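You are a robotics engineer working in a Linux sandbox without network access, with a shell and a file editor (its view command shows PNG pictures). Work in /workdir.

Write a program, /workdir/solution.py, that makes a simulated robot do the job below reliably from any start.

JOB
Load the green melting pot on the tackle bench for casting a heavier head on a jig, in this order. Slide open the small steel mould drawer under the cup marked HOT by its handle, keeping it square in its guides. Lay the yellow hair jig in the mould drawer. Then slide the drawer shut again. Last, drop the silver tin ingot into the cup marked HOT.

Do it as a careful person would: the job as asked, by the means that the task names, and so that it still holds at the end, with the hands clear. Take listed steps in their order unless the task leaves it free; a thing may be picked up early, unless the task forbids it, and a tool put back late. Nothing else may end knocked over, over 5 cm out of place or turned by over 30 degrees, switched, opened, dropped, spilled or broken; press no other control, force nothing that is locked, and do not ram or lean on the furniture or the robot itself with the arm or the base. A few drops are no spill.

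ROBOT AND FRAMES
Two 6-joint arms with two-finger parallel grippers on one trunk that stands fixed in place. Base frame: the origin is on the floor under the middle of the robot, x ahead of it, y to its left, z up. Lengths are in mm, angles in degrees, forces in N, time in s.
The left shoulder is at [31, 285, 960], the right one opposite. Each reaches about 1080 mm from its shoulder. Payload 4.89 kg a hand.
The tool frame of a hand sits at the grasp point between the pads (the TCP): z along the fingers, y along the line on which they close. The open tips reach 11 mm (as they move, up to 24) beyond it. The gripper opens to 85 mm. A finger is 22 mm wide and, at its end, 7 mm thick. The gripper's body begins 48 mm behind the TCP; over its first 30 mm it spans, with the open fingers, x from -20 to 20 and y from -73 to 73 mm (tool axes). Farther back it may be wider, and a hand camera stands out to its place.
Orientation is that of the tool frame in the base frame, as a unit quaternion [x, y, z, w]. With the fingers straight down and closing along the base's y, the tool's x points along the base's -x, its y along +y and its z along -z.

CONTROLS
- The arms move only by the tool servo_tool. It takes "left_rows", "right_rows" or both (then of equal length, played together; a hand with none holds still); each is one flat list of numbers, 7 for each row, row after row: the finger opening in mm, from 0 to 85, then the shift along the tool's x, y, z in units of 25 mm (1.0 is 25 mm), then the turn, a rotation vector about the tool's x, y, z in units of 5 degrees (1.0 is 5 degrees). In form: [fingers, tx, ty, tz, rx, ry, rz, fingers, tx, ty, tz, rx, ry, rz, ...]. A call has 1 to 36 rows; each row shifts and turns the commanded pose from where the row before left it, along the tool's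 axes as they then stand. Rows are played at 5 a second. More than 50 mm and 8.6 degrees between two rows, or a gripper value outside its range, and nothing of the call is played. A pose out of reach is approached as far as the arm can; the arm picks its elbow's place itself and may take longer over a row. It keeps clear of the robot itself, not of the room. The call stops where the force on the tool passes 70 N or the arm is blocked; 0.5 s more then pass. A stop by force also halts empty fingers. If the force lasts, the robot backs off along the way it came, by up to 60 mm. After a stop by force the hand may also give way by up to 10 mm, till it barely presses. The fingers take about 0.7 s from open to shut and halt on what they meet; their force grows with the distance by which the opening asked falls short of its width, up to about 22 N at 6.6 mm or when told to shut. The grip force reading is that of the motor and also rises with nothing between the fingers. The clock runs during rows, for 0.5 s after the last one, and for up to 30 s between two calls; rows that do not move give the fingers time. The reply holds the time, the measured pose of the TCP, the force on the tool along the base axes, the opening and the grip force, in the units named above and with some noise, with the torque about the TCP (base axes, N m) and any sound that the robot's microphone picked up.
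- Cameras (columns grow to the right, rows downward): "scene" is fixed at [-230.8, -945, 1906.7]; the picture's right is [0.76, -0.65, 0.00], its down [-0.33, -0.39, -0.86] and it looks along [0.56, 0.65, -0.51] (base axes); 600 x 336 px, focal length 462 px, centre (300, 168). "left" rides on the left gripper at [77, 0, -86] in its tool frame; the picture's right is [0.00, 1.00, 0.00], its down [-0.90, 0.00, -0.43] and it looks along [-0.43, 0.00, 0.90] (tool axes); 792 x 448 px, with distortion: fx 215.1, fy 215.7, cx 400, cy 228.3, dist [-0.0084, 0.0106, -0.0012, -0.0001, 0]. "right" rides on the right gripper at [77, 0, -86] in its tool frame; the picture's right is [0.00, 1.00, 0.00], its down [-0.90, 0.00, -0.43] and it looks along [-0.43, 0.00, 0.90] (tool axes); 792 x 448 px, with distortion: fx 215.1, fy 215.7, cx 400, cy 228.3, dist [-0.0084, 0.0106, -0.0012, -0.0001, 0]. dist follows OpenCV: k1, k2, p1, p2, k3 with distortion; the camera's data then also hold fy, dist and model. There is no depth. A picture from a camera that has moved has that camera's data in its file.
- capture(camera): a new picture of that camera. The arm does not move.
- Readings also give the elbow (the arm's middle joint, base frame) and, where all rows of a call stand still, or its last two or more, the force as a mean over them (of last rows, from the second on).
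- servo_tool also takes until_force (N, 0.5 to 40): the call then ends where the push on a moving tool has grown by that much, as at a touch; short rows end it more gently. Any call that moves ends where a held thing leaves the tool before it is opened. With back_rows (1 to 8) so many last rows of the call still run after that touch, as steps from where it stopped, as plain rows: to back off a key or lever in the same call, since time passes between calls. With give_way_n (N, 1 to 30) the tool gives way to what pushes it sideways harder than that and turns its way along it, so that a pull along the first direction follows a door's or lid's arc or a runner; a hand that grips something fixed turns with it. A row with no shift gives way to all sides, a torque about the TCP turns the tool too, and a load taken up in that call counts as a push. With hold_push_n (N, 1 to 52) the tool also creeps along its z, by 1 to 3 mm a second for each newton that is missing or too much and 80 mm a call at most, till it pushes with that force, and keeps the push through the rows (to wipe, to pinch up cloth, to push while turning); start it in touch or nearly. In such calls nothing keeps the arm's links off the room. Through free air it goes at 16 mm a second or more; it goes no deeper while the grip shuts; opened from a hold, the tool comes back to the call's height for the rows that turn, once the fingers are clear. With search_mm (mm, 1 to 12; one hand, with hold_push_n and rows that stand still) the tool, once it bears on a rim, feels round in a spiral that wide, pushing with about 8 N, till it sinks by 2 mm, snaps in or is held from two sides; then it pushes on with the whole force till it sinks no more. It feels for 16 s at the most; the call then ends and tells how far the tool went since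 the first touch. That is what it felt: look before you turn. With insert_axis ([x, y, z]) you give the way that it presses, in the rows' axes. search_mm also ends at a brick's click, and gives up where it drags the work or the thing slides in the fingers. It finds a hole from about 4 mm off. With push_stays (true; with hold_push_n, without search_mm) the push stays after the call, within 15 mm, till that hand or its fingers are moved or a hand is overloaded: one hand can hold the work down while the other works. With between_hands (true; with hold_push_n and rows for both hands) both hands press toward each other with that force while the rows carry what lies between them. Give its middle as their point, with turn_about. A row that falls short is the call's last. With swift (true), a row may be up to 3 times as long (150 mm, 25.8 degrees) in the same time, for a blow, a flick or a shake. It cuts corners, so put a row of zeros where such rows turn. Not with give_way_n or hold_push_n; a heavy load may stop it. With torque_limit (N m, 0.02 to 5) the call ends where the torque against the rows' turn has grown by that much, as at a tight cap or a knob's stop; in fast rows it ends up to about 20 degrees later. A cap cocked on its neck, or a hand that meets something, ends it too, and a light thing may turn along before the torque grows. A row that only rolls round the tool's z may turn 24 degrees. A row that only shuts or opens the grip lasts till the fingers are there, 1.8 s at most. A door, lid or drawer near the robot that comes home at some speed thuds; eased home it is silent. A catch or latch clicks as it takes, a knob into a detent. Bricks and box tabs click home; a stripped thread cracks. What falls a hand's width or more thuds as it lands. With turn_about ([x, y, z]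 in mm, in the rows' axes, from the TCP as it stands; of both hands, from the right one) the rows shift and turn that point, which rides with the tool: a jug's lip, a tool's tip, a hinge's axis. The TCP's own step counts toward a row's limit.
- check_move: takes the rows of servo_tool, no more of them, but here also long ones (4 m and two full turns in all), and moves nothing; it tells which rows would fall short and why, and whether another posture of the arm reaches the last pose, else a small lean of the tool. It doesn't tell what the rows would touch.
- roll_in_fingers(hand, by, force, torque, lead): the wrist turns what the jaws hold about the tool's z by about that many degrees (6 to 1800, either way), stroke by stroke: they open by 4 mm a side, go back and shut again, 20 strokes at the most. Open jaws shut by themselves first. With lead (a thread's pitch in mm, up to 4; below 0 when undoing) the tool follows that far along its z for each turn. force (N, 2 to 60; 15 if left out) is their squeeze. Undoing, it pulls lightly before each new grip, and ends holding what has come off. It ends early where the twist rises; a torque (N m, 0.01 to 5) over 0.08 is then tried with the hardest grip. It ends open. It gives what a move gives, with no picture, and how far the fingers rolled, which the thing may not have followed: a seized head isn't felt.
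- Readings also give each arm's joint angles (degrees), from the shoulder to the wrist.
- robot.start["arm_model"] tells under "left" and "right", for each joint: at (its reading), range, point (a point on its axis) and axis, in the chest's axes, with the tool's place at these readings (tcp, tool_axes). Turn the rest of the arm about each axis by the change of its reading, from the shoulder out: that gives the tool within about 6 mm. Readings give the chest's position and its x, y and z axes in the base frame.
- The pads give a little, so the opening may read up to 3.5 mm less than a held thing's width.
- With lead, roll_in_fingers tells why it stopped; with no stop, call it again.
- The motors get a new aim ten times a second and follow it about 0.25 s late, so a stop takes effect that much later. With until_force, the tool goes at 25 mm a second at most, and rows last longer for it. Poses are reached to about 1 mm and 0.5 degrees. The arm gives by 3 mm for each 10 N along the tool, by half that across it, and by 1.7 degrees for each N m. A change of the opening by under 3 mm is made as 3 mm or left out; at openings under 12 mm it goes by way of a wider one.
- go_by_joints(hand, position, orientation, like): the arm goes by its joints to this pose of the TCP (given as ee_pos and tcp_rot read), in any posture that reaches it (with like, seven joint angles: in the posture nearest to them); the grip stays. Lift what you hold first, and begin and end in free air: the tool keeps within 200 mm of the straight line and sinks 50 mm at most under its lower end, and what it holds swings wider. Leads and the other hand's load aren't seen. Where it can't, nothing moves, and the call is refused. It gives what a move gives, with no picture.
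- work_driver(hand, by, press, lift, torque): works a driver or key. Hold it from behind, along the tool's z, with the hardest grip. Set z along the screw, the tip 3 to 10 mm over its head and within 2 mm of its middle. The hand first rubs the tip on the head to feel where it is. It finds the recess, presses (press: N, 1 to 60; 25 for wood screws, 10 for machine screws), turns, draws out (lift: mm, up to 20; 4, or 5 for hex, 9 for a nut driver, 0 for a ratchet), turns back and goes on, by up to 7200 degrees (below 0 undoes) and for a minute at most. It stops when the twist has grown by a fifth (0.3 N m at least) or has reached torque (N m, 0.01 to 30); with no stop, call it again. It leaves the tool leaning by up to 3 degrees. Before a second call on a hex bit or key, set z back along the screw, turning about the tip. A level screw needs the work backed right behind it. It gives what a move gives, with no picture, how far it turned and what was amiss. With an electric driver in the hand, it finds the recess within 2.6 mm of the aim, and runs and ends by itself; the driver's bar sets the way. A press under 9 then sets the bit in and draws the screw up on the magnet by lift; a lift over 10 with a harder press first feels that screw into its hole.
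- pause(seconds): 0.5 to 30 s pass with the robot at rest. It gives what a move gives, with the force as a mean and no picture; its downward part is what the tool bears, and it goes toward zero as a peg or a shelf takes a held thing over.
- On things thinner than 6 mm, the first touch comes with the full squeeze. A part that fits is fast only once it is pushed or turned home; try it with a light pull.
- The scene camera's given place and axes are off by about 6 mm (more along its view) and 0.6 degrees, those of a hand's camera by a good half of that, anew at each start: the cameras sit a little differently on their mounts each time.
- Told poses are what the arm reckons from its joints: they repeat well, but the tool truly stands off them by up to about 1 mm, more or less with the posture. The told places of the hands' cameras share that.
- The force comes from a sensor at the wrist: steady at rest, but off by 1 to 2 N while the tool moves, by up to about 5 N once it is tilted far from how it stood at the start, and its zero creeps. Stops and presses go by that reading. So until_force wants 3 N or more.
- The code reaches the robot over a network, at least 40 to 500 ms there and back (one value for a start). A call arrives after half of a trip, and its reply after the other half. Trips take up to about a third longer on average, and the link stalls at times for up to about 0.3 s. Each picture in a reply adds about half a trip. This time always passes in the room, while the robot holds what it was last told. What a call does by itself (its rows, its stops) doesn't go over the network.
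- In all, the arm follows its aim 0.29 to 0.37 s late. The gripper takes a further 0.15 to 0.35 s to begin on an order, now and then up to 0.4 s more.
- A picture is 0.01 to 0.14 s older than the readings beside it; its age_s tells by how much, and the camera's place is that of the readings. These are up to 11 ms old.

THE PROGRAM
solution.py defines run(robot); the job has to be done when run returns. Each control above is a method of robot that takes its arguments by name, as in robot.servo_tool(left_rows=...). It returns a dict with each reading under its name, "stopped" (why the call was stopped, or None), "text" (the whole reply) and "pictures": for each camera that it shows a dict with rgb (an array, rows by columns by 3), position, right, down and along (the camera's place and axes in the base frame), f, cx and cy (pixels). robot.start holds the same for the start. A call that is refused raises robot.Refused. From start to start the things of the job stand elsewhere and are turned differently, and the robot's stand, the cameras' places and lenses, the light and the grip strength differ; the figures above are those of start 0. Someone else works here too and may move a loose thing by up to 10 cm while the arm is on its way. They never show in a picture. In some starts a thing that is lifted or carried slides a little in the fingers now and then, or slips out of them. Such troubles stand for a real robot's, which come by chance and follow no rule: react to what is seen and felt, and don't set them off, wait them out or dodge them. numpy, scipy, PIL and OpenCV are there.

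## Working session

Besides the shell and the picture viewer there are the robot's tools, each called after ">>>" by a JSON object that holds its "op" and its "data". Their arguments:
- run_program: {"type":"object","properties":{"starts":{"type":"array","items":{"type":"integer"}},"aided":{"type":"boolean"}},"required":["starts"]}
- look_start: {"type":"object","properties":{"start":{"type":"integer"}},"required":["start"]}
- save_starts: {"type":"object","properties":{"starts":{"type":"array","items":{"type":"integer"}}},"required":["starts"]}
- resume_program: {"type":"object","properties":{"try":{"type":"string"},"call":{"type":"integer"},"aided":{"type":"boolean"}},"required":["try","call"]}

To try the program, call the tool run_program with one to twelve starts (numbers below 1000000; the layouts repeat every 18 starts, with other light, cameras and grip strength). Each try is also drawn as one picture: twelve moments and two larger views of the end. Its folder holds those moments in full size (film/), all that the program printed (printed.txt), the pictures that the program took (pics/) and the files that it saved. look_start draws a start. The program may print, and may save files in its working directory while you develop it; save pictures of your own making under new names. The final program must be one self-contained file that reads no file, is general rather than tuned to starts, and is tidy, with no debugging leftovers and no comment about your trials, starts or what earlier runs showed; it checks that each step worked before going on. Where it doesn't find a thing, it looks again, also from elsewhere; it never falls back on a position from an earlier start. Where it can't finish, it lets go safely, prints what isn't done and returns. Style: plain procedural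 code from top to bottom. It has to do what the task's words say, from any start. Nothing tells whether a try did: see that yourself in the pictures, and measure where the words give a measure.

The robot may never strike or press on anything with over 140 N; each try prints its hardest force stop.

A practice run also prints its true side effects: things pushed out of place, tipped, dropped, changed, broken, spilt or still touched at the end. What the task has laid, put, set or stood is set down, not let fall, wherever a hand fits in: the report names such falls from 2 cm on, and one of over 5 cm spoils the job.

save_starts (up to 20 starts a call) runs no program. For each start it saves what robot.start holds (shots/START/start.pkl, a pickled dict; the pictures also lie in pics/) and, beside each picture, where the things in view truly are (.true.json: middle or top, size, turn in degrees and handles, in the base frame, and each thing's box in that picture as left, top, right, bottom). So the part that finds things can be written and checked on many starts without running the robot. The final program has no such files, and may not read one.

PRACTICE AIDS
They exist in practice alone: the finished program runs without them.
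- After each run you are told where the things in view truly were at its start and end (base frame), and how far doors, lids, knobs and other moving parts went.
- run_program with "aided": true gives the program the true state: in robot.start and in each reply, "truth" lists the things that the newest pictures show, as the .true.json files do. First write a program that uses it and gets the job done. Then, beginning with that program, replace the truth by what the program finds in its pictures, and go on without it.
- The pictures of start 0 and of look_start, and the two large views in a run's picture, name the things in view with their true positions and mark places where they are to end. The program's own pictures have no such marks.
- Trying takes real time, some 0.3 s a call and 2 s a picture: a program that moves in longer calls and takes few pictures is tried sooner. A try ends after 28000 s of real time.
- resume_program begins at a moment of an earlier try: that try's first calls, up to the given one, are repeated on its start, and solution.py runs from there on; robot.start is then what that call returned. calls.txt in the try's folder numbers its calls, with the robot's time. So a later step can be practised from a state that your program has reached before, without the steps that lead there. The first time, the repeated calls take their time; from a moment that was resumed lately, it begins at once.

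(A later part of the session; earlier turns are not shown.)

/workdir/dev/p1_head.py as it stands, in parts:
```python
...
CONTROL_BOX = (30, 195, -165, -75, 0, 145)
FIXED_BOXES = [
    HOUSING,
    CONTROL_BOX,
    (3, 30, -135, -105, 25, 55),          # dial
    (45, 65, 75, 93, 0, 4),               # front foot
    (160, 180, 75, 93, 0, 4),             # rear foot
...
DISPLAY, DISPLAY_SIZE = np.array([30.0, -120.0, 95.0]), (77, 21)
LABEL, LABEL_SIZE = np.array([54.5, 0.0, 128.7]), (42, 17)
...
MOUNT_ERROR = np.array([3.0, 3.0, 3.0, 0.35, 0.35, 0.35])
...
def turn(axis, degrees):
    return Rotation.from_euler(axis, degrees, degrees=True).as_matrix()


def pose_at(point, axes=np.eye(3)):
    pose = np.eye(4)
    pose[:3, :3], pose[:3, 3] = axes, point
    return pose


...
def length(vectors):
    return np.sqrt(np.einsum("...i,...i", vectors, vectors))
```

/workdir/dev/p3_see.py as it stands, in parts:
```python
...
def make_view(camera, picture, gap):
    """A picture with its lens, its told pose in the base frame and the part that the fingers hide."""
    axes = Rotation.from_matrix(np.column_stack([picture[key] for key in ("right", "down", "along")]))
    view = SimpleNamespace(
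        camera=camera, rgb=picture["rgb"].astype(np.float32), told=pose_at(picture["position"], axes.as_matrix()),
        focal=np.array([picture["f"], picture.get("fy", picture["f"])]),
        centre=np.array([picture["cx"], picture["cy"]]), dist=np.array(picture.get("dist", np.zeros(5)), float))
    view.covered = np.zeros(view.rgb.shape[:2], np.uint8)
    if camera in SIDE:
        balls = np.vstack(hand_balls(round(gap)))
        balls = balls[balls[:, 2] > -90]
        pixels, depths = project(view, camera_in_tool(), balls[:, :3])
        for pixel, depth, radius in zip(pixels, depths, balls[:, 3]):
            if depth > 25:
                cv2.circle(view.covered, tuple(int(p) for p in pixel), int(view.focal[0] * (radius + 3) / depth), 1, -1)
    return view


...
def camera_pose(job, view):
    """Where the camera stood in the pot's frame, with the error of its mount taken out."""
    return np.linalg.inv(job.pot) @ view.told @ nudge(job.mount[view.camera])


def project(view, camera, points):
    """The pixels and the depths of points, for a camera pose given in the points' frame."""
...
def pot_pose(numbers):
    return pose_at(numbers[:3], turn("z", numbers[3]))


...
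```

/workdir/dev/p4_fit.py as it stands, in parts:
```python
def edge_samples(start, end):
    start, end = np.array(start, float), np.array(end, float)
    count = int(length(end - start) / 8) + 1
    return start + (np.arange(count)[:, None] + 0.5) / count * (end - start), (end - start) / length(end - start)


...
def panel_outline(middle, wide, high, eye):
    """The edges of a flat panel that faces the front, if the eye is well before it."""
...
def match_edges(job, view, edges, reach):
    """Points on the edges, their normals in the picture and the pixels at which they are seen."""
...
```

```bash
cd /workdir; cat > dev/summ.py <<'E'
import sys, re, pickle, numpy as np, glob
for run in sys.argv[1:]:
  for d in sorted(glob.glob(f"/workdir/runs/{run}"), key=lambda p:int(p.split("start")[1])):
    print("==", d.split("/")[-1])
    L=open(d+"/log.txt").read().split("\n"); trav=[]; fm=0
    for l in L:
        if l.startswith("fit"): print("  ",l[:l.index("{")])
        elif l.startswith("pick"):
            v=eval(l[l.index("{"):l.index("}")+1]); print("   pick",l.split()[1],"LW"*v["lengthwise"],"lean",v["lean"],"slide",v["slide"],"skew",v["skew"],l[l.index("}")+1:])
        elif l.startswith("travel"): trav.append(l.split()[1])
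        elif l.startswith("   t"):
            F=eval(re.search(r"F (\[.*?\])",l).group(1)); fm=max(fm,np.linalg.norm(F))
            if "heard" in l or ("stopped" in l and "as much as was asked" not in l): print("  ",l[:230])
        elif not l.startswith(("   pic","first")) and l: print("  ",l[:200])
    print("   travel",trav,"Fmax",round(fm,1))
E
python3 dev/summ.py '008_*'
```

```text
== 008_start0
   fit 0.72 3 pot [0.15 0.12 0.49] 0.01 
   pick jig  lean 0 slide 0 skew 0  0.0 0.0 12.74
   pick jig  lean 0 slide 0 skew 0  0.0 0.0 12.74
   pick ingot  lean 0 slide 0 skew 0  0.0 0.0 14.09
   travel ['102.35', '108.35', '6.95', '-0.65'] Fmax 11.8
== 008_start1
   fit 0.74 3 pot [ 0.3   1.26 -1.88] -0.17 
   pick jig  lean 0 slide 0 skew 0  0.0 0.0 15.11
   pick ingot  lean -30 slide 22 skew -10  0.0 0.0 3.17
   pick ingot  lean 0 slide 0 skew 0  0.0 0.0 16.46
   travel ['101.27', '107.49', '6.87', '-1.05'] Fmax 11.3
== 008_start2
   fit 0.74 3 pot [ 1.06  0.26 -1.03] 0.42 
   pick jig  lean 0 slide 0 skew 0  0.0 0.0 14.27
   pick jig  lean 0 slide 0 skew 0  0.0 0.0 14.27
   pick ingot  lean 0 slide 0 skew 0  0.0 0.0 15.61
   travel ['101.16', '107.96', '8.37', '-1.03'] Fmax 13.9
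== 008_start3
   fit 0.75 3 pot [ 0.08 -0.23 -3.3 ] -0.01 
   pick jig  lean 0 slide 0 skew 0  0.0 0.0 16.53
   pick ingot  lean 0 slide 0 skew 0  0.0 0.0 17.88
   travel ['99.98', '106.58', '8.28', '-1.92'] Fmax 14.9
== 008_start4
   fit 0.76 3 pot [-0.4   1.02 -0.19] -0.06 
   pick jig  lean -20 slide 0 skew 0  0.0 0.0 5.28
   pick ingot  lean 0 slide 0 skew 0  0.0 0.0 14.77
   travel ['102.3', '108.8', '7.1', '-0.5'] Fmax 14.2
== 008_start5
   fit 0.75 3 pot [-1.48 -2.15  1.  ] 0.61 
   pick jig  lean -30 slide 0 skew 0  0.0 0.0 9.09
   pick jig  lean 10 slide -5 skew 0  0.0 0.0 7.04
   pick ingot  lean 0 slide 0 skew 0  0.0 0.0 13.58
   travel ['99.91', '107.71', '8.82', '-1.27'] Fmax 16.7
== 008_start6
   fit 0.76 3 pot [ 1.05 -1.21  0.78] -0.28 
   pick jig  lean 0 slide 0 skew 0  0.0 0.0 12.45
   pick jig  lean 0 slide 0 skew 0  0.0 0.0 12.45
      t 86.2 r [ -59.2 -134.4   70.8] err [-1.4 -0.3  0.2] F [-0.1, -0.1, 0.2] gap 0.0  stopped in row 5 (right hand): the held thing left the tool; the commanded pose is now the measured one ['stopped in row 5 (right hand): the held
   pick jig  lean 0 slide 0 skew 0  0.0 0.0 12.45
   pick ingot  lean 0 slide 0 skew 0  0.0 0.0 13.8
   travel ['102.35', '108.25', '7.84', '-0.45'] Fmax 15.4
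== 008_start8
   fit 0.7 3 pot [ 2.03 -0.85  0.65] 0.1 
   pick jig  lean 0 slide 0 skew 0  0.0 0.0 12.59
   pick ingot  lean 0 slide 0 skew 0  0.0 0.0 13.94
   travel ['99.93', '108.73', '8.03', '-0.07'] Fmax 15.1
== 008_start10
   fit 0.75 3 pot [1.7  0.01 0.06] 0.15 
   pick jig  lean 30 slide 0 skew 0  0.0 0.0 7.26
   pick jig  lean 0 slide 0 skew 0  0.0 0.0 13.18
      t 88.8 l [ -66.  -143.8   71.1] err [-0.5 -0.6 -0.2] F [-0.4, 0.3, -0.6] gap 0.0  stopped in row 5 (left hand): the held thing left the tool; the commanded pose is now the measured one ['stopped in row 5 (left hand): the held t
   pick jig  lean 0 slide 0 skew 0  0.0 0.0 13.18
   pick ingot  lean 0 slide 0 skew 0  0.0 0.0 14.52
      t 162.6 l [-134.    47.6  158.8] err [-246.    47.6  -54.5] F [-0.3, 0.2, -0.2] gap 0.0  stopped in row 8 (left hand): the held thing left the tool; the commanded pose is now the measured one ['heard: thud', 'stopped in row 8 (
   pick ingot  lean 0 slide 0 skew 0  0.0 0.0 14.52
   travel ['101.1', '108.9', '8.31', '-0.2'] Fmax 6.0
```

>>> {"op": "run_program", "data": {"starts": [7,11,12,13,14,15,16,17], "aided": true}}

```text
start 7: the program ran to its end; ended at 158 s after 75 calls; force stops 0; side effects: none; picture: runs/009_start7/film.png
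truly, at the start (base frame, mm): sinker mould slide middle [673.0, 100.0, 886.0], slid to 0.0 (shut 0.0, open 109.0); hair jig middle [497.0, -121.0, 867.0], turned 177.0 degrees; tin ingot middle [396.0, 247.0, 868.0], turned 135.0 degrees; melting pot middle [716.0, 55.0, 943.0], turned 90.0 degrees; curing box door middle [637.0, -218.0, 955.0], turned to 0.0 degrees (shut 0.0, open 110.0); melting pot dial middle [623.0, -20.0, 900.0], turned to -0.0 degrees (shut 0.0, open 200.0); pour lever middle [641.0, 174.0, 1056.0], turned to -0.0 degrees (shut 0.0, open 22.0); wooden lure blank middle [594.0, -260.0, 871.0], turned -90.0 degrees; curing start button middle [632.0, -345.0, 910.0], slid to -0.0 (shut 0.0, open 4.0)
truly, at the end (base frame, mm): sinker mould slide middle [673.0, 100.0, 886.0], slid to 0.0 (shut 0.0, open 109.0); tin ingot middle [715.0, 100.0, 974.0], turned -1.0 degrees; melting pot middle [716.0, 55.0, 943.0], turned 90.0 degrees
truly, parts that move: sinker mould slide slides from 0 (shut) to 109 (open) mm: 0 at the start, 0 to 108.8 on the way, 0 at the end; curing box door turns from 0 (shut) to 110 (open) degrees: 0 at the start, 0 to 0 on the way, 0 at the end; melting pot dial turns from 0 (shut) to 200 (open) degrees: -0 at the start, -0 to -0 on the way, -0 at the end; pour lever turns from 0 (shut) to 22 (open) degrees: -0 at the start, -0 to -0 on the way, -0 at the end; curing start button slides from 0 (shut) to 4 (open) mm: -0 at the start, -0 to -0 on the way, -0 at the end; midges drawer slides from 0 (shut) to 93 (open) mm: 0 at the start, 0 to 0 on the way, 0 at the end; leeches drawer slides from 0 (shut) to 93 (open) mm: 0 at the start, 0 to 0 on the way, 0 at the end; pike plugs drawer slides from 0 (shut) to 296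 (open) mm: 0 at the start, 0 to 0 on the way, 0 at the end
Done

start 11: the program ran to its end; ended at 144 s after 74 calls; force stops 0; side effects: none; picture: runs/009_start11/film.png
truly, at the start (base frame, mm): sinker mould slide middle [723.0, 100.0, 886.0], slid to 0.0 (shut 0.0, open 109.0); hair jig middle [503.0, -170.0, 867.0], turned -86.0 degrees; tin ingot middle [504.0, -17.0, 868.0], turned -54.0 degrees; melting pot middle [766.0, 55.0, 943.0], turned 90.0 degrees; curing box door middle [687.0, -218.0, 955.0], turned to 0.0 degrees (shut 0.0, open 110.0); wooden lure blank middle [592.0, -260.0, 871.0], turned -90.0 degrees; curing start button middle [682.0, -345.0, 910.0], slid to -0.0 (shut 0.0, open 4.0); pot of red paint middle [592.0, -410.0, 885.0], turned -90.0 degrees; pour lever middle [691.0, 174.0, 1056.0], turned to -0.0 degrees (shut 0.0, open 22.0); melting pot dial middle [673.0, -20.0, 900.0], turned to -0.0 degrees (shut 0.0, open 200.0)
truly, at the end (base frame, mm): sinker mould slide middle [723.0, 100.0, 886.0], slid to 0.0 (shut 0.0, open 109.0); tin ingot middle [764.0, 99.0, 974.0], turned -33.0 degrees; melting pot middle [766.0, 55.0, 943.0], turned 90.0 degrees
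truly, parts that move: sinker mould slide slides from 0 (shut) to 109 (open) mm: 0 at the start, 0 to 108.8 on the way, 0 at the end; curing box door turns from 0 (shut) to 110 (open) degrees: 0 at the start, 0 to 0 on the way, 0 at the end; curing start button slides from 0 (shut) to 4 (open) mm: -0 at the start, -0 to -0 on the way, -0 at the end; pour lever turns from 0 (shut) to 22 (open) degrees: -0 at the start, -0 to -0 on the way, -0 at the end; melting pot dial turns from 0 (shut) to 200 (open) degrees: -0 at the start, -0 to -0 on the way, -0 at the end; midges drawer slides from 0 (shut) to 93 (open) mm: 0 at the start, 0 to 0 on the way, 0 at the end; leeches drawer slides from 0 (shut) to 93 (open) mm: 0 at the start, 0 to 0 on the way, 0 at the end; bass plugs drawer slides from 0 (shut) to 296 (open) mm: 0 at the start, 0 to 0 on the way, 0 at the end
Done

start 12: the program ran to its end; ended at 150 s after 86 calls; force stops 0; side effects: none; picture: runs/009_start12/film.png
truly, at the start (base frame, mm): sinker mould slide middle [573.0, 0.0, 886.0], slid to 0.0 (shut 0.0, open 109.0); hair jig middle [270.0, -105.0, 867.0], turned -125.0 degrees; tin ingot middle [338.0, 84.0, 868.0], turned -156.0 degrees; melting pot middle [616.0, -45.0, 943.0], turned 90.0 degrees; pour lever middle [541.0, 75.0, 1056.0], turned to -0.0 degrees (shut 0.0, open 22.0); curing box door middle [538.0, -318.0, 955.0], turned to 0.0 degrees (shut 0.0, open 110.0); melting pot dial middle [523.0, -120.0, 900.0], turned to 0.0 degrees (shut 0.0, open 200.0); curing start button middle [532.0, -445.0, 910.0], slid to -0.0 (shut 0.0, open 4.0); wooden lure blank middle [348.0, -409.0, 871.0], turned -90.0 degrees; corn meal box middle [738.0, 314.0,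 1105.0], turned -85.0 degrees
truly, at the end (base frame, mm): sinker mould slide middle [573.0, 0.0, 886.0], slid to 0.0 (shut 0.0, open 109.0); tin ingot middle [620.0, 0.0, 974.0], turned -166.0 degrees; melting pot middle [616.0, -45.0, 943.0], turned 90.0 degrees; wooden lure blank middle [348.0, -409.0, 871.0], turned -90.0 degrees; curing box door middle [538.0, -318.0, 955.0], turned to 0.0 degrees (shut 0.0, open 110.0); pot of red paint middle [348.0, -559.0, 885.0], turned -90.0 degrees; canning jar middle [735.0, 385.0, 1361.0], turned -95.0 degrees; canning jar middle [736.0, 480.0, 1361.0], turned -84.0 degrees; curing start button middle [532.0, -445.0, 910.0], slid to -0.0 (shut 0.0, open 4.0)
truly, parts that move: sinker mould slide slides from 0 (shut) to 109 (open) mm: 0 at the start, 0 to 108.8 on the way, 0 at the end; pour lever turns from 0 (shut) to 22 (open) degrees: -0 at the start, -0 to -0 on the way, -0 at the end; curing box door turns from 0 (shut) to 110 (open) degrees: 0 at the start, 0 to 0 on the way, 0 at the end; melting pot dial turns from 0 (shut) to 200 (open) degrees: 0 at the start, 0 to 0 on the way, 0 at the end; curing start button slides from 0 (shut) to 4 (open) mm: -0 at the start, -0 to -0 on the way, -0 at the end; pike plugs drawer slides from 0 (shut) to 296 (open) mm: 0 at the start, 0 to 0 on the way, 0 at the end; bass plugs drawer slides from 0 (shut) to 296 (open) mm: 0 at the start, 0 to 0 on the way, 0 at the end
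Done

start 13: the program ran to its end; ended at 167 s after 90 calls; force stops 0; side effects: none; picture: runs/009_start13/film.png
truly, at the start (base frame, mm): sinker mould slide middle [673.0, 100.0, 886.0], slid to 0.0 (shut 0.0, open 109.0); hair jig middle [423.0, -19.0, 867.0], turned 65.0 degrees; tin ingot middle [599.0, 153.0, 868.0], turned 127.0 degrees; melting pot middle [716.0, 55.0, 943.0], turned 90.0 degrees; pour lever middle [641.0, 174.0, 1056.0], turned to -0.0 degrees (shut 0.0, open 22.0); corn meal box middle [838.0, 414.0, 1105.0], turned -85.0 degrees; curing box door middle [637.0, -218.0, 955.0], turned to 0.0 degrees (shut 0.0, open 110.0); melting pot dial middle [623.0, -20.0, 900.0], turned to -0.0 degrees (shut 0.0, open 200.0); wooden lure blank middle [448.0, -305.0, 871.0], turned -90.0 degrees; rolled oats box middle [833.0, 569.0, 1115.0], turned -102.0 degrees
truly, at the end (base frame, mm): sinker mould slide middle [673.0, 100.0, 886.0], slid to 0.0 (shut 0.0, open 109.0); tin ingot middle [716.0, 98.0, 974.0], turned 151.0 degrees; melting pot middle [716.0, 55.0, 943.0], turned 90.0 degrees; pot of red paint middle [448.0, -455.0, 885.0], turned -90.0 degrees
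truly, parts that move: sinker mould slide slides from 0 (shut) to 109 (open) mm: 0 at the start, 0 to 108.8 on the way, 0 at the end; pour lever turns from 0 (shut) to 22 (open) degrees: -0 at the start, -0 to -0 on the way, -0 at the end; curing box door turns from 0 (shut) to 110 (open) degrees: 0 at the start, 0 to 0 on the way, 0 at the end; melting pot dial turns from 0 (shut) to 200 (open) degrees: -0 at the start, -0 to -0 on the way, -0 at the end; curing start button slides from 0 (shut) to 4 (open) mm: -0 at the start, -0 to -0 on the way, -0 at the end; leeches drawer slides from 0 (shut) to 93 (open) mm: 0 at the start, 0 to 0 on the way, 0 at the end; pike plugs drawer slides from 0 (shut) to 296 (open) mm: 0 at the start, 0 to 0 on the way, 0 at the end; bass plugs drawer slides from 0 (shut) to 296 (open) mm: 0 at the start, 0 to 0 on the way, 0 at the end
Done

start 14: the program ran to its end; ended at 178 s after 89 calls; force stops 0; side effects: none; picture: runs/009_start14/film.png
truly, at the start (base frame, mm): sinker mould slide middle [673.0, 100.0, 886.0], slid to 0.0 (shut 0.0, open 109.0); hair jig middle [559.0, 47.0, 867.0], turned 2.0 degrees; tin ingot middle [493.0, -30.0, 868.0], turned -13.0 degrees; melting pot middle [716.0, 55.0, 943.0], turned 90.0 degrees; pour lever middle [641.0, 174.0, 1056.0], turned to -0.0 degrees (shut 0.0, open 22.0); wooden lure blank middle [403.0, -260.0, 871.0], turned -90.0 degrees; curing box door middle [637.0, -218.0, 955.0], turned to 0.0 degrees (shut 0.0, open 110.0)
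truly, at the end (base frame, mm): sinker mould slide middle [673.0, 100.0, 886.0], slid to 0.0 (shut 0.0, open 109.0); tin ingot middle [717.0, 106.0, 974.0], turned -14.0 degrees; melting pot middle [716.0, 55.0, 943.0], turned 90.0 degrees; pot of red paint middle [403.0, -410.0, 885.0], turned -90.0 degrees
truly, parts that move: sinker mould slide slides from 0 (shut) to 109 (open) mm: 0 at the start, 0 to 108.8 on the way, 0 at the end; pour lever turns from 0 (shut) to 22 (open) degrees: -0 at the start, -0 to -0 on the way, -0 at the end; curing box door turns from 0 (shut) to 110 (open) degrees: 0 at the start, 0 to 0 on the way, 0 at the end; melting pot dial turns from 0 (shut) to 200 (open) degrees: -0 at the start, -0 to -0 on the way, -0 at the end; midges drawer slides from 0 (shut) to 93 (open) mm: 0 at the start, 0 to 0 on the way, 0 at the end; curing start button slides from 0 (shut) to 4 (open) mm: -0 at the start, -0 to -0 on the way, -0 at the end; leeches drawer slides from 0 (shut) to 93 (open) mm: 0 at the start, 0 to 0 on the way, 0 at the end; pike plugs drawer slides from 0 (shut) to 296 (open) mm: 0 at the start, 0 to 0 on the way, 0 at the end
Done

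start 15: the program ran to its end; ended at 197 s after 92 calls; force stops 0; side effects: none; picture: runs/009_start15/film.png
truly, at the start (base frame, mm): sinker mould slide middle [973.0, 100.0, 886.0], slid to 0.0 (shut 0.0, open 109.0); hair jig middle [716.0, -73.0, 867.0], turned 12.0 degrees; tin ingot middle [724.0, 204.0, 868.0], turned -22.0 degrees; melting pot middle [1016.0, 55.0, 943.0], turned 90.0 degrees
truly, at the end (base frame, mm): sinker mould slide middle [973.0, 100.0, 886.0], slid to 0.0 (shut 0.0, open 109.0); tin ingot middle [1015.0, 94.0, 974.0], turned -7.0 degrees; melting pot middle [1016.0, 55.0, 943.0], turned 90.0 degrees
truly, parts that move: sinker mould slide slides from 0 (shut) to 109 (open) mm: 0 at the start, 0 to 108.8 on the way, 0 at the end; pour lever turns from 0 (shut) to 22 (open) degrees: -0 at the start, -0 to -0 on the way, -0 at the end; melting pot dial turns from 0 (shut) to 200 (open) degrees: 0 at the start, 0 to 0 on the way, 0 at the end; curing box door turns from 0 (shut) to 110 (open) degrees: 0 at the start, 0 to 0 on the way, 0 at the end; midges drawer slides from 0 (shut) to 93 (open) mm: 0 at the start, 0 to 0 on the way, 0 at the end; leeches drawer slides from 0 (shut) to 93 (open) mm: 0 at the start, 0 to 0 on the way, 0 at the end; pike plugs drawer slides from 0 (shut) to 296 (open) mm: 0 at the start, 0 to 0 on the way, 0 at the end; curing start button slides from 0 (shut) to 4 (open) mm: -0 at the start, -0 to -0 on the way, -0 at the end
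Done

start 16: the program ran to its end; ended at 205 s after 116 calls; force stops 0; side effects: none; picture: runs/009_start16/film.png
truly, at the start (base frame, mm): sinker mould slide middle [823.0, 50.0, 886.0], slid to 0.0 (shut 0.0, open 109.0); hair jig middle [692.0, -63.0, 867.0], turned -36.0 degrees; sinker mould slide inside top [853.0, 50.0, 875.0], turned -90.0 degrees; tin ingot middle [745.0, 116.0, 868.0], turned -168.0 degrees; melting pot middle [866.0, 5.0, 943.0], turned 90.0 degrees; pour lever middle [791.0, 124.0, 1056.0], turned to -0.0 degrees (shut 0.0, open 22.0)
truly, at the end (base frame, mm): sinker mould slide middle [823.0, 50.0, 886.0], slid to 0.0 (shut 0.0, open 109.0); sinker mould slide inside top [853.0, 50.0, 875.0], turned -90.0 degrees; tin ingot middle [688.0, 58.0, 868.0], turned 148.0 degrees; melting pot middle [866.0, 5.0, 943.0], turned 90.0 degrees; melting pot dial middle [773.0, -70.0, 900.0], turned to 0.0 degrees (shut 0.0, open 200.0); curing box door middle [787.0, -268.0, 955.0], turned to 0.0 degrees (shut 0.0, open 110.0); pike plugs drawer middle [713.0, -32.0, 588.0], slid to 0.0 (shut 0.0, open 296.0); wooden lure blank middle [737.0, -310.0, 871.0], turned -90.0 degrees; melting pot cord middle [1088.0, 23.0, 896.0]
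truly, parts that move: sinker mould slide slides from 0 (shut) to 109 (open) mm: 0 at the start, 0 to 108.8 on the way, 0 at the end; pour lever turns from 0 (shut) to 22 (open) degrees: -0 at the start, -0 to -0 on the way, -0 at the end; melting pot dial turns from 0 (shut) to 200 (open) degrees: 0 at the start, 0 to 0 on the way, 0 at the end; curing box door turns from 0 (shut) to 110 (open) degrees: 0 at the start, 0 to 0 on the way, 0 at the end; curing start button slides from 0 (shut) to 4 (open) mm: -0 at the start, -0 to -0 on the way, -0 at the end; midges drawer slides from 0 (shut) to 93 (open) mm: 0 at the start, 0 to 0 on the way, 0 at the end; leeches drawer slides from 0 (shut) to 93 (open) mm: 0 at the start, 0 to 0 on the way, 0 at the end; pike plugs drawer slides from 0 (shut) to 296 (open) mm: 0 at the start, 0 to 0 on the way, 0 at the end
The ingot slipped out of the fingers.
The jig slipped out of the fingers.
The ingot slipped out of the fingers.
The ingot slipped out of the fingers.
Not done: the left arm was held up on its way (stopped in row 5 (left hand): the held thing left the tool; the commanded pose is now the measured one)

start 17: the program ran to its end; ended at 173 s after 84 calls; force stops 0; side effects: none; picture: runs/009_start17/film.png
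truly, at the start (base frame, mm): sinker mould slide middle [873.0, 0.0, 886.0], slid to 0.0 (shut 0.0, open 109.0); hair jig middle [710.0, 62.0, 867.0], turned 56.0 degrees; tin ingot middle [620.0, -67.0, 868.0], turned 70.0 degrees; melting pot middle [916.0, -45.0, 943.0], turned 90.0 degrees
truly, at the end (base frame, mm): sinker mould slide middle [873.0, 0.0, 886.0], slid to 0.0 (shut 0.0, open 109.0); hair jig middle [896.0, -1.0, 882.0], turned 30.0 degrees; tin ingot middle [922.0, 4.0, 974.0], turned 7.0 degrees; melting pot middle [916.0, -45.0, 943.0], turned 90.0 degrees
truly, parts that move: sinker mould slide slides from 0 (shut) to 109 (open) mm: 0 at the start, 0 to 108.8 on the way, 0 at the end; pour lever turns from 0 (shut) to 22 (open) degrees: -0 at the start, -0 to -0 on the way, -0 at the end; melting pot dial turns from 0 (shut) to 200 (open) degrees: -0 at the start, -0 to -0 on the way, -0 at the end; curing box door turns from 0 (shut) to 110 (open) degrees: 0 at the start, 0 to 0 on the way, 0 at the end; curing start button slides from 0 (shut) to 4 (open) mm: -0 at the start, -0 to -0 on the way, -0 at the end; pike plugs drawer slides from 0 (shut) to 296 (open) mm: 0 at the start, 0 to 0 on the way, 0 at the end; bass plugs drawer slides from 0 (shut) to 296 (open) mm: 0 at the start, 0 to 0 on the way, 0 at the end; midges drawer slides from 0 (shut) to 93 (open) mm: 0 at the start, 0 to 0 on the way, 0 at the end
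Done
```

```bash
cd /workdir; python3 dev/summ.py '009_*' | cut -c1-200; echo; grep -n -B4 -A3 "left the tool" runs/009_start16/log.txt | cut -c1-210 | tail -42
```

```text
== 009_start7
   fit 0.73 3 pot [ 0.04 -0.64  0.48] 0.25 
   pick jig  lean 0 slide 0 skew 0  0.0 0.0 12.75
   pick ingot  lean 0 slide 0 skew 0  0.0 0.0 14.1
   travel ['101.04', '108.23', '7.94', '-0.46'] Fmax 14.3
== 009_start11
   fit 0.74 3 pot [ 0.12  0.57 -1.65] 0.0 
   pick jig  lean 0 slide 0 skew 0  0.0 0.0 14.88
   pick ingot  lean 0 slide 0 skew 0  0.0 0.0 16.23
   travel ['100.12', '107.32', '8.52', '-1.38'] Fmax 15.5
== 009_start12
   fit 0.77 3 pot [ 1.02  0.17 -0.37] -0.17 
   pick jig  lean 0 slide 0 skew 0  0.0 0.0 13.61
   pick jig  lean 0 slide 0 skew 0  0.0 0.0 13.61
   pick ingot  lean 0 slide 0 skew 0  0.0 0.0 14.95
   travel ['101.22', '108.62', '7.92', '-0.18'] Fmax 13.9
== 009_start13
   fit 0.72 3 pot [ 0.09 -1.08 -2.17] 0.05 
   pick ingot  lean -45 slide 0 skew 0  0.0 0.0 10.49
   pick jig  lean 0 slide 0 skew 0  0.0 0.0 15.41
   pick ingot  lean 0 slide 0 skew 0  0.0 0.0 16.75
   travel ['100.79', '107.09', '8.29', '-1.01'] Fmax 17.6
== 009_start14
   fit 0.74 3 pot [-1.14 -0.83  0.5 ] 0.2 
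   pick jig  lean 0 slide 0 skew 0  0.0 0.0 7.4
   pick jig  lean 0 slide 0 skew 0  0.0 0.0 12.74
   pick ingot  lean 0 slide 0 skew 0  0.0 0.0 14.08
   travel ['101.66', '108.46', '7.47', '-0.63'] Fmax 10.7
== 009_start15
   fit 0.73 3 pot [ 1.39  1.83 -5.22] -0.04 
   pick jig  lean 0 slide 0 skew 0  0.0 0.0 18.46
   pick jig  lean 0 slide 0 skew 0  0.0 0.0 18.46
   pick ingot  lean 0 slide 0 skew 0  0.0 0.0 19.8
   travel ['101.09', '106.39', '106.29', '106.39', '106.49', '107.69', '7.19', '-2.41'] Fmax 56.5
== 009_start16
   fit 0.74 3 pot [ 0.1   0.8  -2.19] -0.13 
   pick ingot  lean -30 slide 8 skew 0  0.0 0.0 6.9
      t 42.1 l [-207.8 -112.4   71.2] err [0.6 0.4 0.1] F [0.3, 0.2, 0.4] gap 0.0  stopped in row 16 (left hand): the held thing left the tool; the commanded pose is now the measured one ['stopped in 
   pick jig  lean 0 slide 0 skew 0  0.0 0.0 15.43
      t 87.5 l [ -52.2 -121.5  154.7] err [ -34.6 -115.5   63.3] F [-0.1, 0.2, 0.3] gap 0.0  stopped in row 4 (left hand): the held thing left the tool; the commanded pose is now the measured one ['st
   pick jig  lean 0 slide 0 skew 0  0.0 0.0 15.43
   pick ingot  lean 0 slide 0 skew 0  0.0 0.0 16.77
      t 166.8 l [-41.7   1.8 260.5] err [-141.5   -3.8   42.3] F [-0.3, 0.1, 0.2] gap 0.0  stopped in row 15 (left hand): the held thing left the tool; the commanded pose is now the measured one ['hea
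   pick ingot  lean 0 slide 0 skew 0  0.0 0.0 9.81
      t 187.8 l [-87.4   3.  121.6] err [-187.2   -2.6  -96.6] F [0.4, 0.0, 0.3] gap 0.0  stopped in row 3 (left hand): the held thing left the tool; the commanded pose is now the measured one ['stopp
   pick ingot  lean 0 slide 0 skew 0  0.0 0.0 13.38
      t 205.0 l [-69.7   1.1  72.7] err [-0.2  0.1  0.1] F [0.2, 0.3, 0.3] gap 23.5  stopped in row 5 (left hand): the held thing left the tool; the commanded pose is now the measured one ['stopped in
   travel ['101.9', '107.0', '7.9', '-1.3'] Fmax 13.3
== 009_start17
   fit 0.72 3 pot [-0.04  0.73  1.11] 0.15 
   pick jig  lean 0 slide 0 skew 0  0.0 0.0 12.13
   pick jig  lean 20 slide 0 skew 0  0.0 0.0 13.04
   pick ingot  lean 0 slide 0 skew 0  0.0 0.0 13.47
   travel ['100.56', '108.16', '8.56', '-0.54'] Fmax 13.6

21-   t 35.7 l [-28.4  61.6  30. ] err [0.2 0.5 0.1] F [-1.1, 0.7, 0.4] gap 34.1   
22-   pic 7 left ['KEEPVIEW', 'try_pick', 'move_aside', 'open_drawer'] [('hair jig', [692.0, -63.0, 867.0], -36.0, 0), ('tin ingot', [745.0, 116.0, 868.0], -168.0, 0)]
23-   t 37.8 l [-50.4  56.7  69. ] err [0.2 0.3 0.1] F [0.1, 0.7, -1.8] gap 34.1   
24-   pic 8 left ['KEEPVIEW', 'try_pick', 'move_aside', 'open_drawer'] [('hair jig', [692.0, -63.0, 867.0], -36.0, 0), ('tin ingot', [723.0, 112.0, 907.0], -168.0, 0)]
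25:   t 42.1 l [-207.8 -112.4   71.2] err [0.6 0.4 0.1] F [0.3, 0.2, 0.4] gap 0.0  stopped in row 16 (left hand): the held thing left the tool; the commanded pose is now the measured one ['stopped in row 16 (le
26-   pic 9 left ['move_aside', 'open_drawer'] [('hair jig', [692.0, -63.0, 867.0], -36.0, 0), ('tin ingot', [566.0, -71.0, 868.0], 146.0, 0)]
27-   t 47.0 l [-40.1   0.  105.8] err [ 0.4  0.  -0.4] F [-0.2, 0.4, 0.4] gap 0.0   
28-   t 48.8 l [-40.2   0.  105.8] err [ 0.3  0.  -0.4] F [-0.3, 0.5, 0.5] gap 19.9   
--
49-   t 83.5 l [ -52.6 -121.4   28. ] err [-0.1 -0.4 -0.6] F [0.0, 0.3, 0.4] gap 18.0   
50-   pic 14 left ['KEEPVIEW', 'try_pick', 'lay_jig'] [('hair jig', [692.0, -63.0, 867.0], -36.0, 0), ('tin ingot', [566.0, -71.0, 868.0], 146.0, 0)]
51-   t 85.6 l [ -52.5 -121.4   73.5] err [-0.  -0.4 -0.1] F [0.2, 0.2, -0.4] gap 18.0   
52-   pic 15 left ['KEEPVIEW', 'try_pick', 'lay_jig'] [('hair jig', [692.0, -63.0, 912.0], -36.0, 0), ('tin ingot', [566.0, -71.0, 868.0], 146.0, 0)]
53:   t 87.5 l [ -52.2 -121.5  154.7] err [ -34.6 -115.5   63.3] F [-0.1, 0.2, 0.3] gap 0.0  stopped in row 4 (left hand): the held thing left the tool; the commanded pose is now the measured one ['stopped in r
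54-   t 89.2 l [ -49.4 -121.6  214.8] err [-0.1  0.1  0.3] F [0.4, 0.1, 0.0] gap 0.0   
55-   t 91.6 l [ -49.5 -121.6  214.8] err [-0.2  0.1  0.3] F [0.3, 0.2, 0.3] gap 85.2   
56-   pic 16 left ['look_at', 'locate', 'lay_jig'] [('hair jig', [691.0, -62.0, 867.0], -36.0, 0), ('tin ingot', [566.0, -71.0, 868.0], 146.0, 0)]
--
96-   t 159.8 l [-188.3 -122.5   27.3] err [-0.1 -0.3 -0.3] F [0.4, 0.1, 0.7] gap 34.1   
97-   pic 27 left ['KEEPVIEW', 'try_pick', 'drop_ingot'] [('hair jig', [835.0, 51.0, 882.0], -30.0, 0), ('tin ingot', [566.0, -71.0, 868.0], 146.0, 0)]
98-   t 161.9 l [-188.1 -122.3   72.3] err [ 0.1 -0.1 -0.3] F [0.3, 0.2, -2.2] gap 34.1   
99-   pic 28 left ['KEEPVIEW', 'try_pick', 'drop_ingot'] [('hair jig', [835.0, 51.0, 882.0], -30.0, 0), ('tin ingot', [566.0, -71.0, 913.0], 146.0, 0)]
100:   t 166.8 l [-41.7   1.8 260.5] err [-141.5   -3.8   42.3] F [-0.3, 0.1, 0.2] gap 0.0  stopped in row 15 (left hand): the held thing left the tool; the commanded pose is now the measured one ['heard: thud'
101-   t 169.1 l [-33.4 -11.9 215.1] err [ 0.6 -0.7 -0.4] F [0.4, 0.0, 0.7] gap 0.0   
102-   t 171.5 l [-33.9 -11.5 215.5] err [ 0.1 -0.3  0. ] F [-0.1, -0.1, 0.5] gap 84.7   
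103-   pic 29 left ['look_at', 'locate', 'drop_ingot'] [('hair jig', [835.0, 51.0, 882.0], -30.0, 0), ('tin ingot', [687.0, 55.0, 868.0], 145.0, 0)]
--
111-   t 183.0 l [-67.2   3.5  27.5] err [ 0.3 -0.5 -0.1] F [0.6, -0.2, 0.1] gap 34.1   
112-   pic 32 left ['KEEPVIEW', 'try_pick', 'drop_ingot'] [('hair jig', [835.0, 51.0, 882.0], -30.0, 0), ('tin ingot', [687.0, 55.0, 868.0], 145.0, 0)]
113-   t 185.1 l [-67.1   3.6  72.4] err [ 0.4 -0.4 -0.2] F [0.2, 0.2, -1.5] gap 34.1   
114-   pic 33 left ['KEEPVIEW', 'try_pick', 'drop_ingot'] [('hair jig', [835.0, 51.0, 882.0], -30.0, 0), ('tin ingot', [687.0, 55.0, 913.0], 145.0, 0)]
115:   t 187.8 l [-87.4   3.  121.6] err [-187.2   -2.6  -96.6] F [0.4, 0.0, 0.3] gap 0.0  stopped in row 3 (left hand): the held thing left the tool; the commanded pose is now the measured one ['stopped in row
116-   t 189.7 l [-75.3  -4.7 215.6] err [-0.5 -0.3  0.1] F [-0.1, 0.0, 0.1] gap 0.0   
117-   t 192.1 l [-75.3  -4.6 215.6] err [-0.5 -0.2  0.1] F [0.2, -0.1, 0.0] gap 85.2   
118-   pic 34 left ['look_at', 'locate', 'drop_ingot'] [('hair jig', [835.0, 51.0, 882.0], -30.0, 0), ('tin ingot', [685.0, 52.0, 868.0], 147.0, 0)]
--
124-   pic 36 left ['KEEPVIEW', 'try_pick', 'drop_ingot'] [('hair jig', [835.0, 51.0, 882.0], -30.0, 0), ('tin ingot', [685.0, 52.0, 868.0], 147.0, 0)]
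125-   t 201.3 l [-69.4   1.   27.6] err [0.1 0.  0. ] F [0.0, 0.3, 0.5] gap 52.3 {'until_force': 5.0}  
126-   t 203.4 l [-69.5   1.   27.7] err [0.  0.  0.1] F [0.2, 0.4, 0.7] gap 34.1   
127-   pic 37 left ['KEEPVIEW', 'try_pick', 'drop_ingot'] [('hair jig', [835.0, 51.0, 882.0], -30.0, 0), ('tin ingot', [685.0, 52.0, 868.0], 147.0, 0)]
128:   t 205.0 l [-69.7   1.1  72.7] err [-0.2  0.1  0.1] F [0.2, 0.3, 0.3] gap 23.5  stopped in row 5 (left hand): the held thing left the tool; the commanded pose is now the measured one ['stopped in row 5 (l
```

```bash
cd /workdir/dev; cat > lib1.py <<'E'
import pickle, glob, json, time, sys, os
exec("".join(open(f"/workdir/dev/{p}.py").read() for p in ["p1_head","p2_plan","p3_see","p4_fit"]+(["p5_spot"] if os.path.exists("/workdir/dev/p5_spot.py") else [])))
np.set_printoptions(suppress=True, precision=2, linewidth=200)
def load(run):
    return pickle.load(open(f"/workdir/runs/{run}/rec.pkl","rb"))
def runs(*pats):
    return [d.split("/")[-2] for p in pats for d in sorted(glob.glob(f"/workdir/runs/{p}/rec.pkl"), key=lambda p:int(p.split("start")[1].split("/")[0]))]
def true_pot(run):
    s=int(run.split("start")[1])%18; th={}
    for c in ['scene','left','right']:
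        for t in json.load(open(f'/workdir/shots/{s}/pics/000_{c}.true.json'))['things']: th.setdefault(t['name'],t)
    R=turn('z',th['melting pot']['yaw']-90)
    a=np.array(th['sinker mould slide']['handles'][0],float); b=np.array(th['melting pot']['centre'])-R@(111.6,-45,83)
    return pose_at((*((a+b)/2)[:2],860),R)
def views_of(d, idx):
    return [make_view(d["rec"][i]["camera"], d["rec"][i]["picture"], d["rec"][i]["gap"]) for i in idx]
E
cat > ba.py <<'E'
exec(open('lib1.py').read())
from scipy.sparse import lil_matrix
names="cx0 cx1 cy0 cy1 cz1 hx0 hx1 hy1 hz1 dx dy dz dw dh lx ly lz lw lh cupx cupy cupr cupz round_c round_h".split()
P0=np.array([30,195,-165,-75,145,35,195,75,74,30,-120,95,77,21,54.5,0,128.7,42,17,112,0,52.8,166,0,0.])
def outline(box, eye, r):
    out=[]
    limits, axes = np.reshape(box, (3, 2)).astype(float), np.eye(3)
    for along, sa, sb in product(range(3), (0, 1), (0, 1)):
        a, b = (along + 1) % 3, (along + 2) % 3
        corner = axes[a] * limits[a, sa] + axes[b] * limits[b, sb]
        normals = np.array([axes[a] * (2 * sa - 1), axes[b] * (2 * sb - 1)])
        n=np.cross(axes[along],eye-corner); n/=length(n); n*=np.sign(n@normals.sum(0))
        c=corner+r*(n-normals.sum(0))
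        out.append((c+axes[along]*(limits[along,0]+6), c+axes[along]*(limits[along,1]-6), -normals.sum(0), np.prod(normals @ (eye - corner)) < 0))
    return out
def edges(P, eye):
    g,b=np.array([-1.0, 1.0, 0.0]), np.array([0.2, 0.3, 0.2])
    E=[(e[0],e[1],e[2],g,e[3]) for e in outline((P[0],P[1],P[2],P[3],0,P[4]),eye,P[23])+outline((P[5],P[6],-75,P[7],0,P[8]),eye,P[24])]
    far=np.array([-1e4,0,0])
    E+=[(*e,g,bool(panel_outline(DISPLAY,1,1,eye))) for e in panel_outline(P[9:12],P[12],P[13],far)]
    E+=[(*e,-g,bool(panel_outline(LABEL,1,1,eye))) for e in panel_outline(P[14:17],P[17],P[18],far)]
    W=[np.array([np.cos(a), np.sin(a), 0]) for a in np.linspace(0, 2 * np.pi, 49)]; c=np.array([P[19],P[20],P[22]])
    E+=[(c+P[21]*w,c+P[21]*f,w,b,eye[2]>226) for w,f in zip(W,W[1:])]
    return E
data=[]
R=runs("007_*","008_*","009_*")
for r in R:
    d=load(r); job=SimpleNamespace(pot=d["pot"],mount=d["mount"],travel=0); V=views_of(d,range(5)); items=[]
    for v in V:
        eye=camera_pose(job,v)[:3,3]; E=edges(P0,eye); ids=[k for k,e in enumerate(E) if e[4]]
        pts,nrm,seen,_=match_edges(job,v,[E[k][:4] for k in ids],3)
        allp=np.vstack([edge_samples(*E[k][:2])[0] for k in ids]); eid=np.concatenate([[k]*len(edge_samples(*E[k][:2])[0]) for k in ids])
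        e=eid[cdist(pts,allp).argmin(1)]
        A=np.array([x[0] for x in E]);B=np.array([x[1] for x in E]); sh=length(pts-A[e])/length(B[e]-A[e])
        J=[]
        base=A[e]+sh[:,None]*(B[e]-A[e])
        for k in range(len(P0)):
            Q=P0.copy();Q[k]+=1;E2=edges(Q,eye);A2=np.array([x[0] for x in E2]);B2=np.array([x[1] for x in E2]); J.append(A2[e]+sh[:,None]*(B2[e]-A2[e])-base)
        v.rgb=v.covered=None
        items.append((v,base,np.array(J),nrm,seen,e))
    data.append((true_pot(r),items,d["mount"]))
pickle.dump((data,R),open("/tmp/ba.pkl","wb"))
n=len(P0)
def one(dP,m,T,items,raw=False):
    job=SimpleNamespace(pot=T@pot_pose([m[12],m[13],0,0]),mount={"left":m[:6],"right":m[6:12]})
    off=np.concatenate([np.sum((project(v,camera_pose(job,v),b+np.tensordot(dP,J,1))[0]-s)*nr,1) for v,b,J,nr,s,e in items])
    if raw: return off
    return np.concatenate([np.sign(off)*0.6*np.sqrt(np.log1p((off/0.6)**2)),1.0*m[:6]/MOUNT_ERROR,1.0*m[6:12]/MOUNT_ERROR,m[12:]*3])
def res(x): return np.concatenate([one(x[:n],x[n+14*k:n+14*k+14],T,it) for k,(T,it,_) in enumerate(data)]+[x[:n]*0.3])
x0=np.concatenate([np.zeros(n)]+[np.concatenate([m["left"],m["right"],[0,0]]) for _,_,m in data])
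sizes=[len(one(x0[:n],x0[n:n+14],T,it)) for T,it,_ in data]; S=lil_matrix((sum(sizes)+n,len(x0))); S[:,:n]=1; o=0
for k,s in enumerate(sizes): S[o:o+s,n+14*k:n+14*k+14]=1; o+=s
f=least_squares(res,x0,jac_sparsity=S,max_nfev=40,x_scale="jac")
print({k:round(v,2) for k,v in zip(names,P0+f.x[:n])})
M=f.x[n:].reshape(-1,14); print("mount mean",M.mean(0),"\nsd",M.std(0))
off=np.concatenate([one(f.x[:n],M[k],T,it,True) for k,(T,it,_) in enumerate(data)]); e=np.concatenate([i[5] for _,it,_ in data for i in it]); e=np.minimum(e,32)
print("mad",np.median(abs(off)))
for k in np.unique(e): print(k,(e==k).sum(),"med %.2f mad %.2f"%(np.median(off[e==k]),np.median(abs(off[e==k]-np.median(off[e==k])))),end=" | ")
pickle.dump(dict(zip(R,M)),open("/workdir/dev/mounts.pkl","wb"))
E
time python3 ba.py
```

```text
{'cx0': np.float64(30.07), 'cx1': np.float64(193.29), 'cy0': np.float64(-163.9), 'cy1': np.float64(-75.46), 'cz1': np.float64(149.79), 'hx0': np.float64(35.45), 'hx1': np.float64(192.7), 'hy1': np.float64(74.01), 'hz1': np.float64(73.8), 'dx': np.float64(27.71), 'dy': np.float64(-119.32), 'dz': np.float64(99.92), 'dw': np.float64(77.03), 'dh': np.float64(18.62), 'lx': np.float64(53.28), 'ly': np.float64(0.39), 'lz': np.float64(130.78), 'lw': np.float64(41.48), 'lh': np.float64(20.18), 'cupx': np.float64(113.13), 'cupy': np.float64(0.04), 'cupr': np.float64(53.2), 'cupz': np.float64(166.9), 'round_c': np.float64(4.09), 'round_h': np.float64(-2.37)}
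mount mean [ 0.96  0.63  0.37 -0.09  0.16  0.1   0.58  0.23 -1.2  -0.15  0.11 -0.04 -0.    0.  ] 
sd [1.44 1.52 4.28 0.13 0.2  0.18 1.89 1.76 2.24 0.22 0.22 0.2  0.38 0.57]
mad 0.22229636133674308
0 161 med 0.07 mad 0.28 | 1 667 med -0.04 mad 0.14 | 3 386 med 0.04 mad 0.18 | 4 535 med -0.02 mad 0.15 | 7 813 med -0.05 mad 0.15 | 8 927 med 0.09 mad 0.30 | 9 196 med 0.53 mad 2.90 | 10 228 med -0.04 mad 0.10 | 11 144 med -0.32 mad 0.25 | 13 5 med -1.46 mad 0.20 | 14 398 med 0.04 mad 0.23 | 15 622 med -0.02 mad 0.13 | 16 269 med 0.02 mad 0.54 | 19 103 med 0.06 mad 0.17 | 21 380 med 0.02 mad 0.27 | 23 254 med -0.12 mad 0.15 | 24 172 med -0.25 mad 0.67 | 25 165 med -0.69 mad 1.00 | 26 528 med -0.09 mad 0.42 | 27 529 med -0.03 mad 0.35 | 28 154 med 0.10 mad 0.20 | 29 117 med 0.09 mad 0.22 | 30 350 med 0.09 mad 0.23 | 31 369 med 0.01 mad 0.16 | 32 3644 med 0.05 mad 0.22 | 
real	0m12.766s
user	0m13.374s
sys	0m0.631s
```

```bash
cd /workdir/dev; sed -i 's/centre=np.array(\[picture\["cx"\], picture\["cy"\]\])/centre=np.array([picture["cx"], picture["cy"]]) - 0.5/' p3_see.py
python3 - <<'E'
s=open('ba.py').read()
s=s.replace("P0=np.array([30,195,-165,-75,145,35,195,75,74,30,-120,95,77,21,54.5,0,128.7,42,17,112,0,52.8,166,0,0.])","P0=np.array([30,193.3,-164,-75.5,150,35.4,192.7,74,74,28,-119.3,100,77,18.6,53.3,0.4,130.8,41.5,20.2,113,0,53.2,167,4,0.])")
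s=s.replace('''job=SimpleNamespace(pot=d["pot"],mount=d["mount"],travel=0)''','''m=MM[r]; d["mount"]={"left":m[:6],"right":m[6:12]}; job=SimpleNamespace(pot=true_pot(r)@pot_pose([m[12],m[13],0,0]),mount=d["mount"],travel=0)''')
s=s.replace("data=[]","data=[];MM=pickle.load(open('mounts.pkl','rb'));CONTROL_BOX=FIXED_BOXES[1]=(32,191,-162,-77,0,147)")
s=s.replace("print({k:round(v,2)","print({k:round(float(v),2)").replace("x[:n]*0.3]","x[:n]*0.3,x[n-1:n]*100]").replace("sum(sizes)+n,","sum(sizes)+n+1,")
open('ba.py','w').write(s)
E
python3 ba.py >/dev/null; python3 ba.py
```

```text
{'cx0': 30.13, 'cx1': 193.46, 'cy0': -164.09, 'cy1': -75.47, 'cz1': 149.95, 'hx0': 34.66, 'hx1': 193.72, 'hy1': 74.66, 'hz1': 74.61, 'dx': 27.46, 'dy': -119.44, 'dz': 100.33, 'dw': 77.31, 'dh': 18.54, 'lx': 53.26, 'ly': 0.42, 'lz': 130.99, 'lw': 41.4, 'lh': 20.23, 'cupx': 113.18, 'cupy': 0.07, 'cupr': 53.22, 'cupz': 167.05, 'round_c': 4.06, 'round_h': -0.0}
mount mean [ 0.68  0.49  0.28 -0.01  0.07  0.12  0.23 -0.06 -1.62 -0.07  0.02 -0.04  0.    0.  ] 
sd [1.47 1.54 4.24 0.13 0.21 0.18 1.87 1.84 2.3  0.23 0.22 0.19 0.37 0.55]
mad 0.22307465740963325
0 151 med 0.00 mad 0.29 | 1 639 med -0.05 mad 0.13 | 3 368 med 0.06 mad 0.18 | 4 512 med -0.02 mad 0.17 | 7 815 med -0.04 mad 0.14 | 8 958 med 0.05 mad 0.31 | 9 181 med -1.41 mad 1.64 | 10 243 med -0.09 mad 0.11 | 11 161 med -0.25 mad 0.25 | 13 5 med -1.33 mad 0.28 | 14 29 med -0.02 mad 0.38 | 15 615 med -0.02 mad 0.13 | 16 267 med 0.24 mad 0.61 | 19 114 med -0.01 mad 0.15 | 21 373 med 0.01 mad 0.28 | 23 16 med -0.08 mad 0.06 | 24 167 med -0.27 mad 0.65 | 25 169 med -0.79 mad 1.08 | 26 530 med -0.10 mad 0.42 | 27 529 med -0.04 mad 0.34 | 28 231 med 0.11 mad 0.19 | 29 175 med 0.08 mad 0.21 | 30 349 med 0.09 mad 0.21 | 31 376 med 0.00 mad 0.17 | 32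 3645 med 0.05 mad 0.22 | 
```

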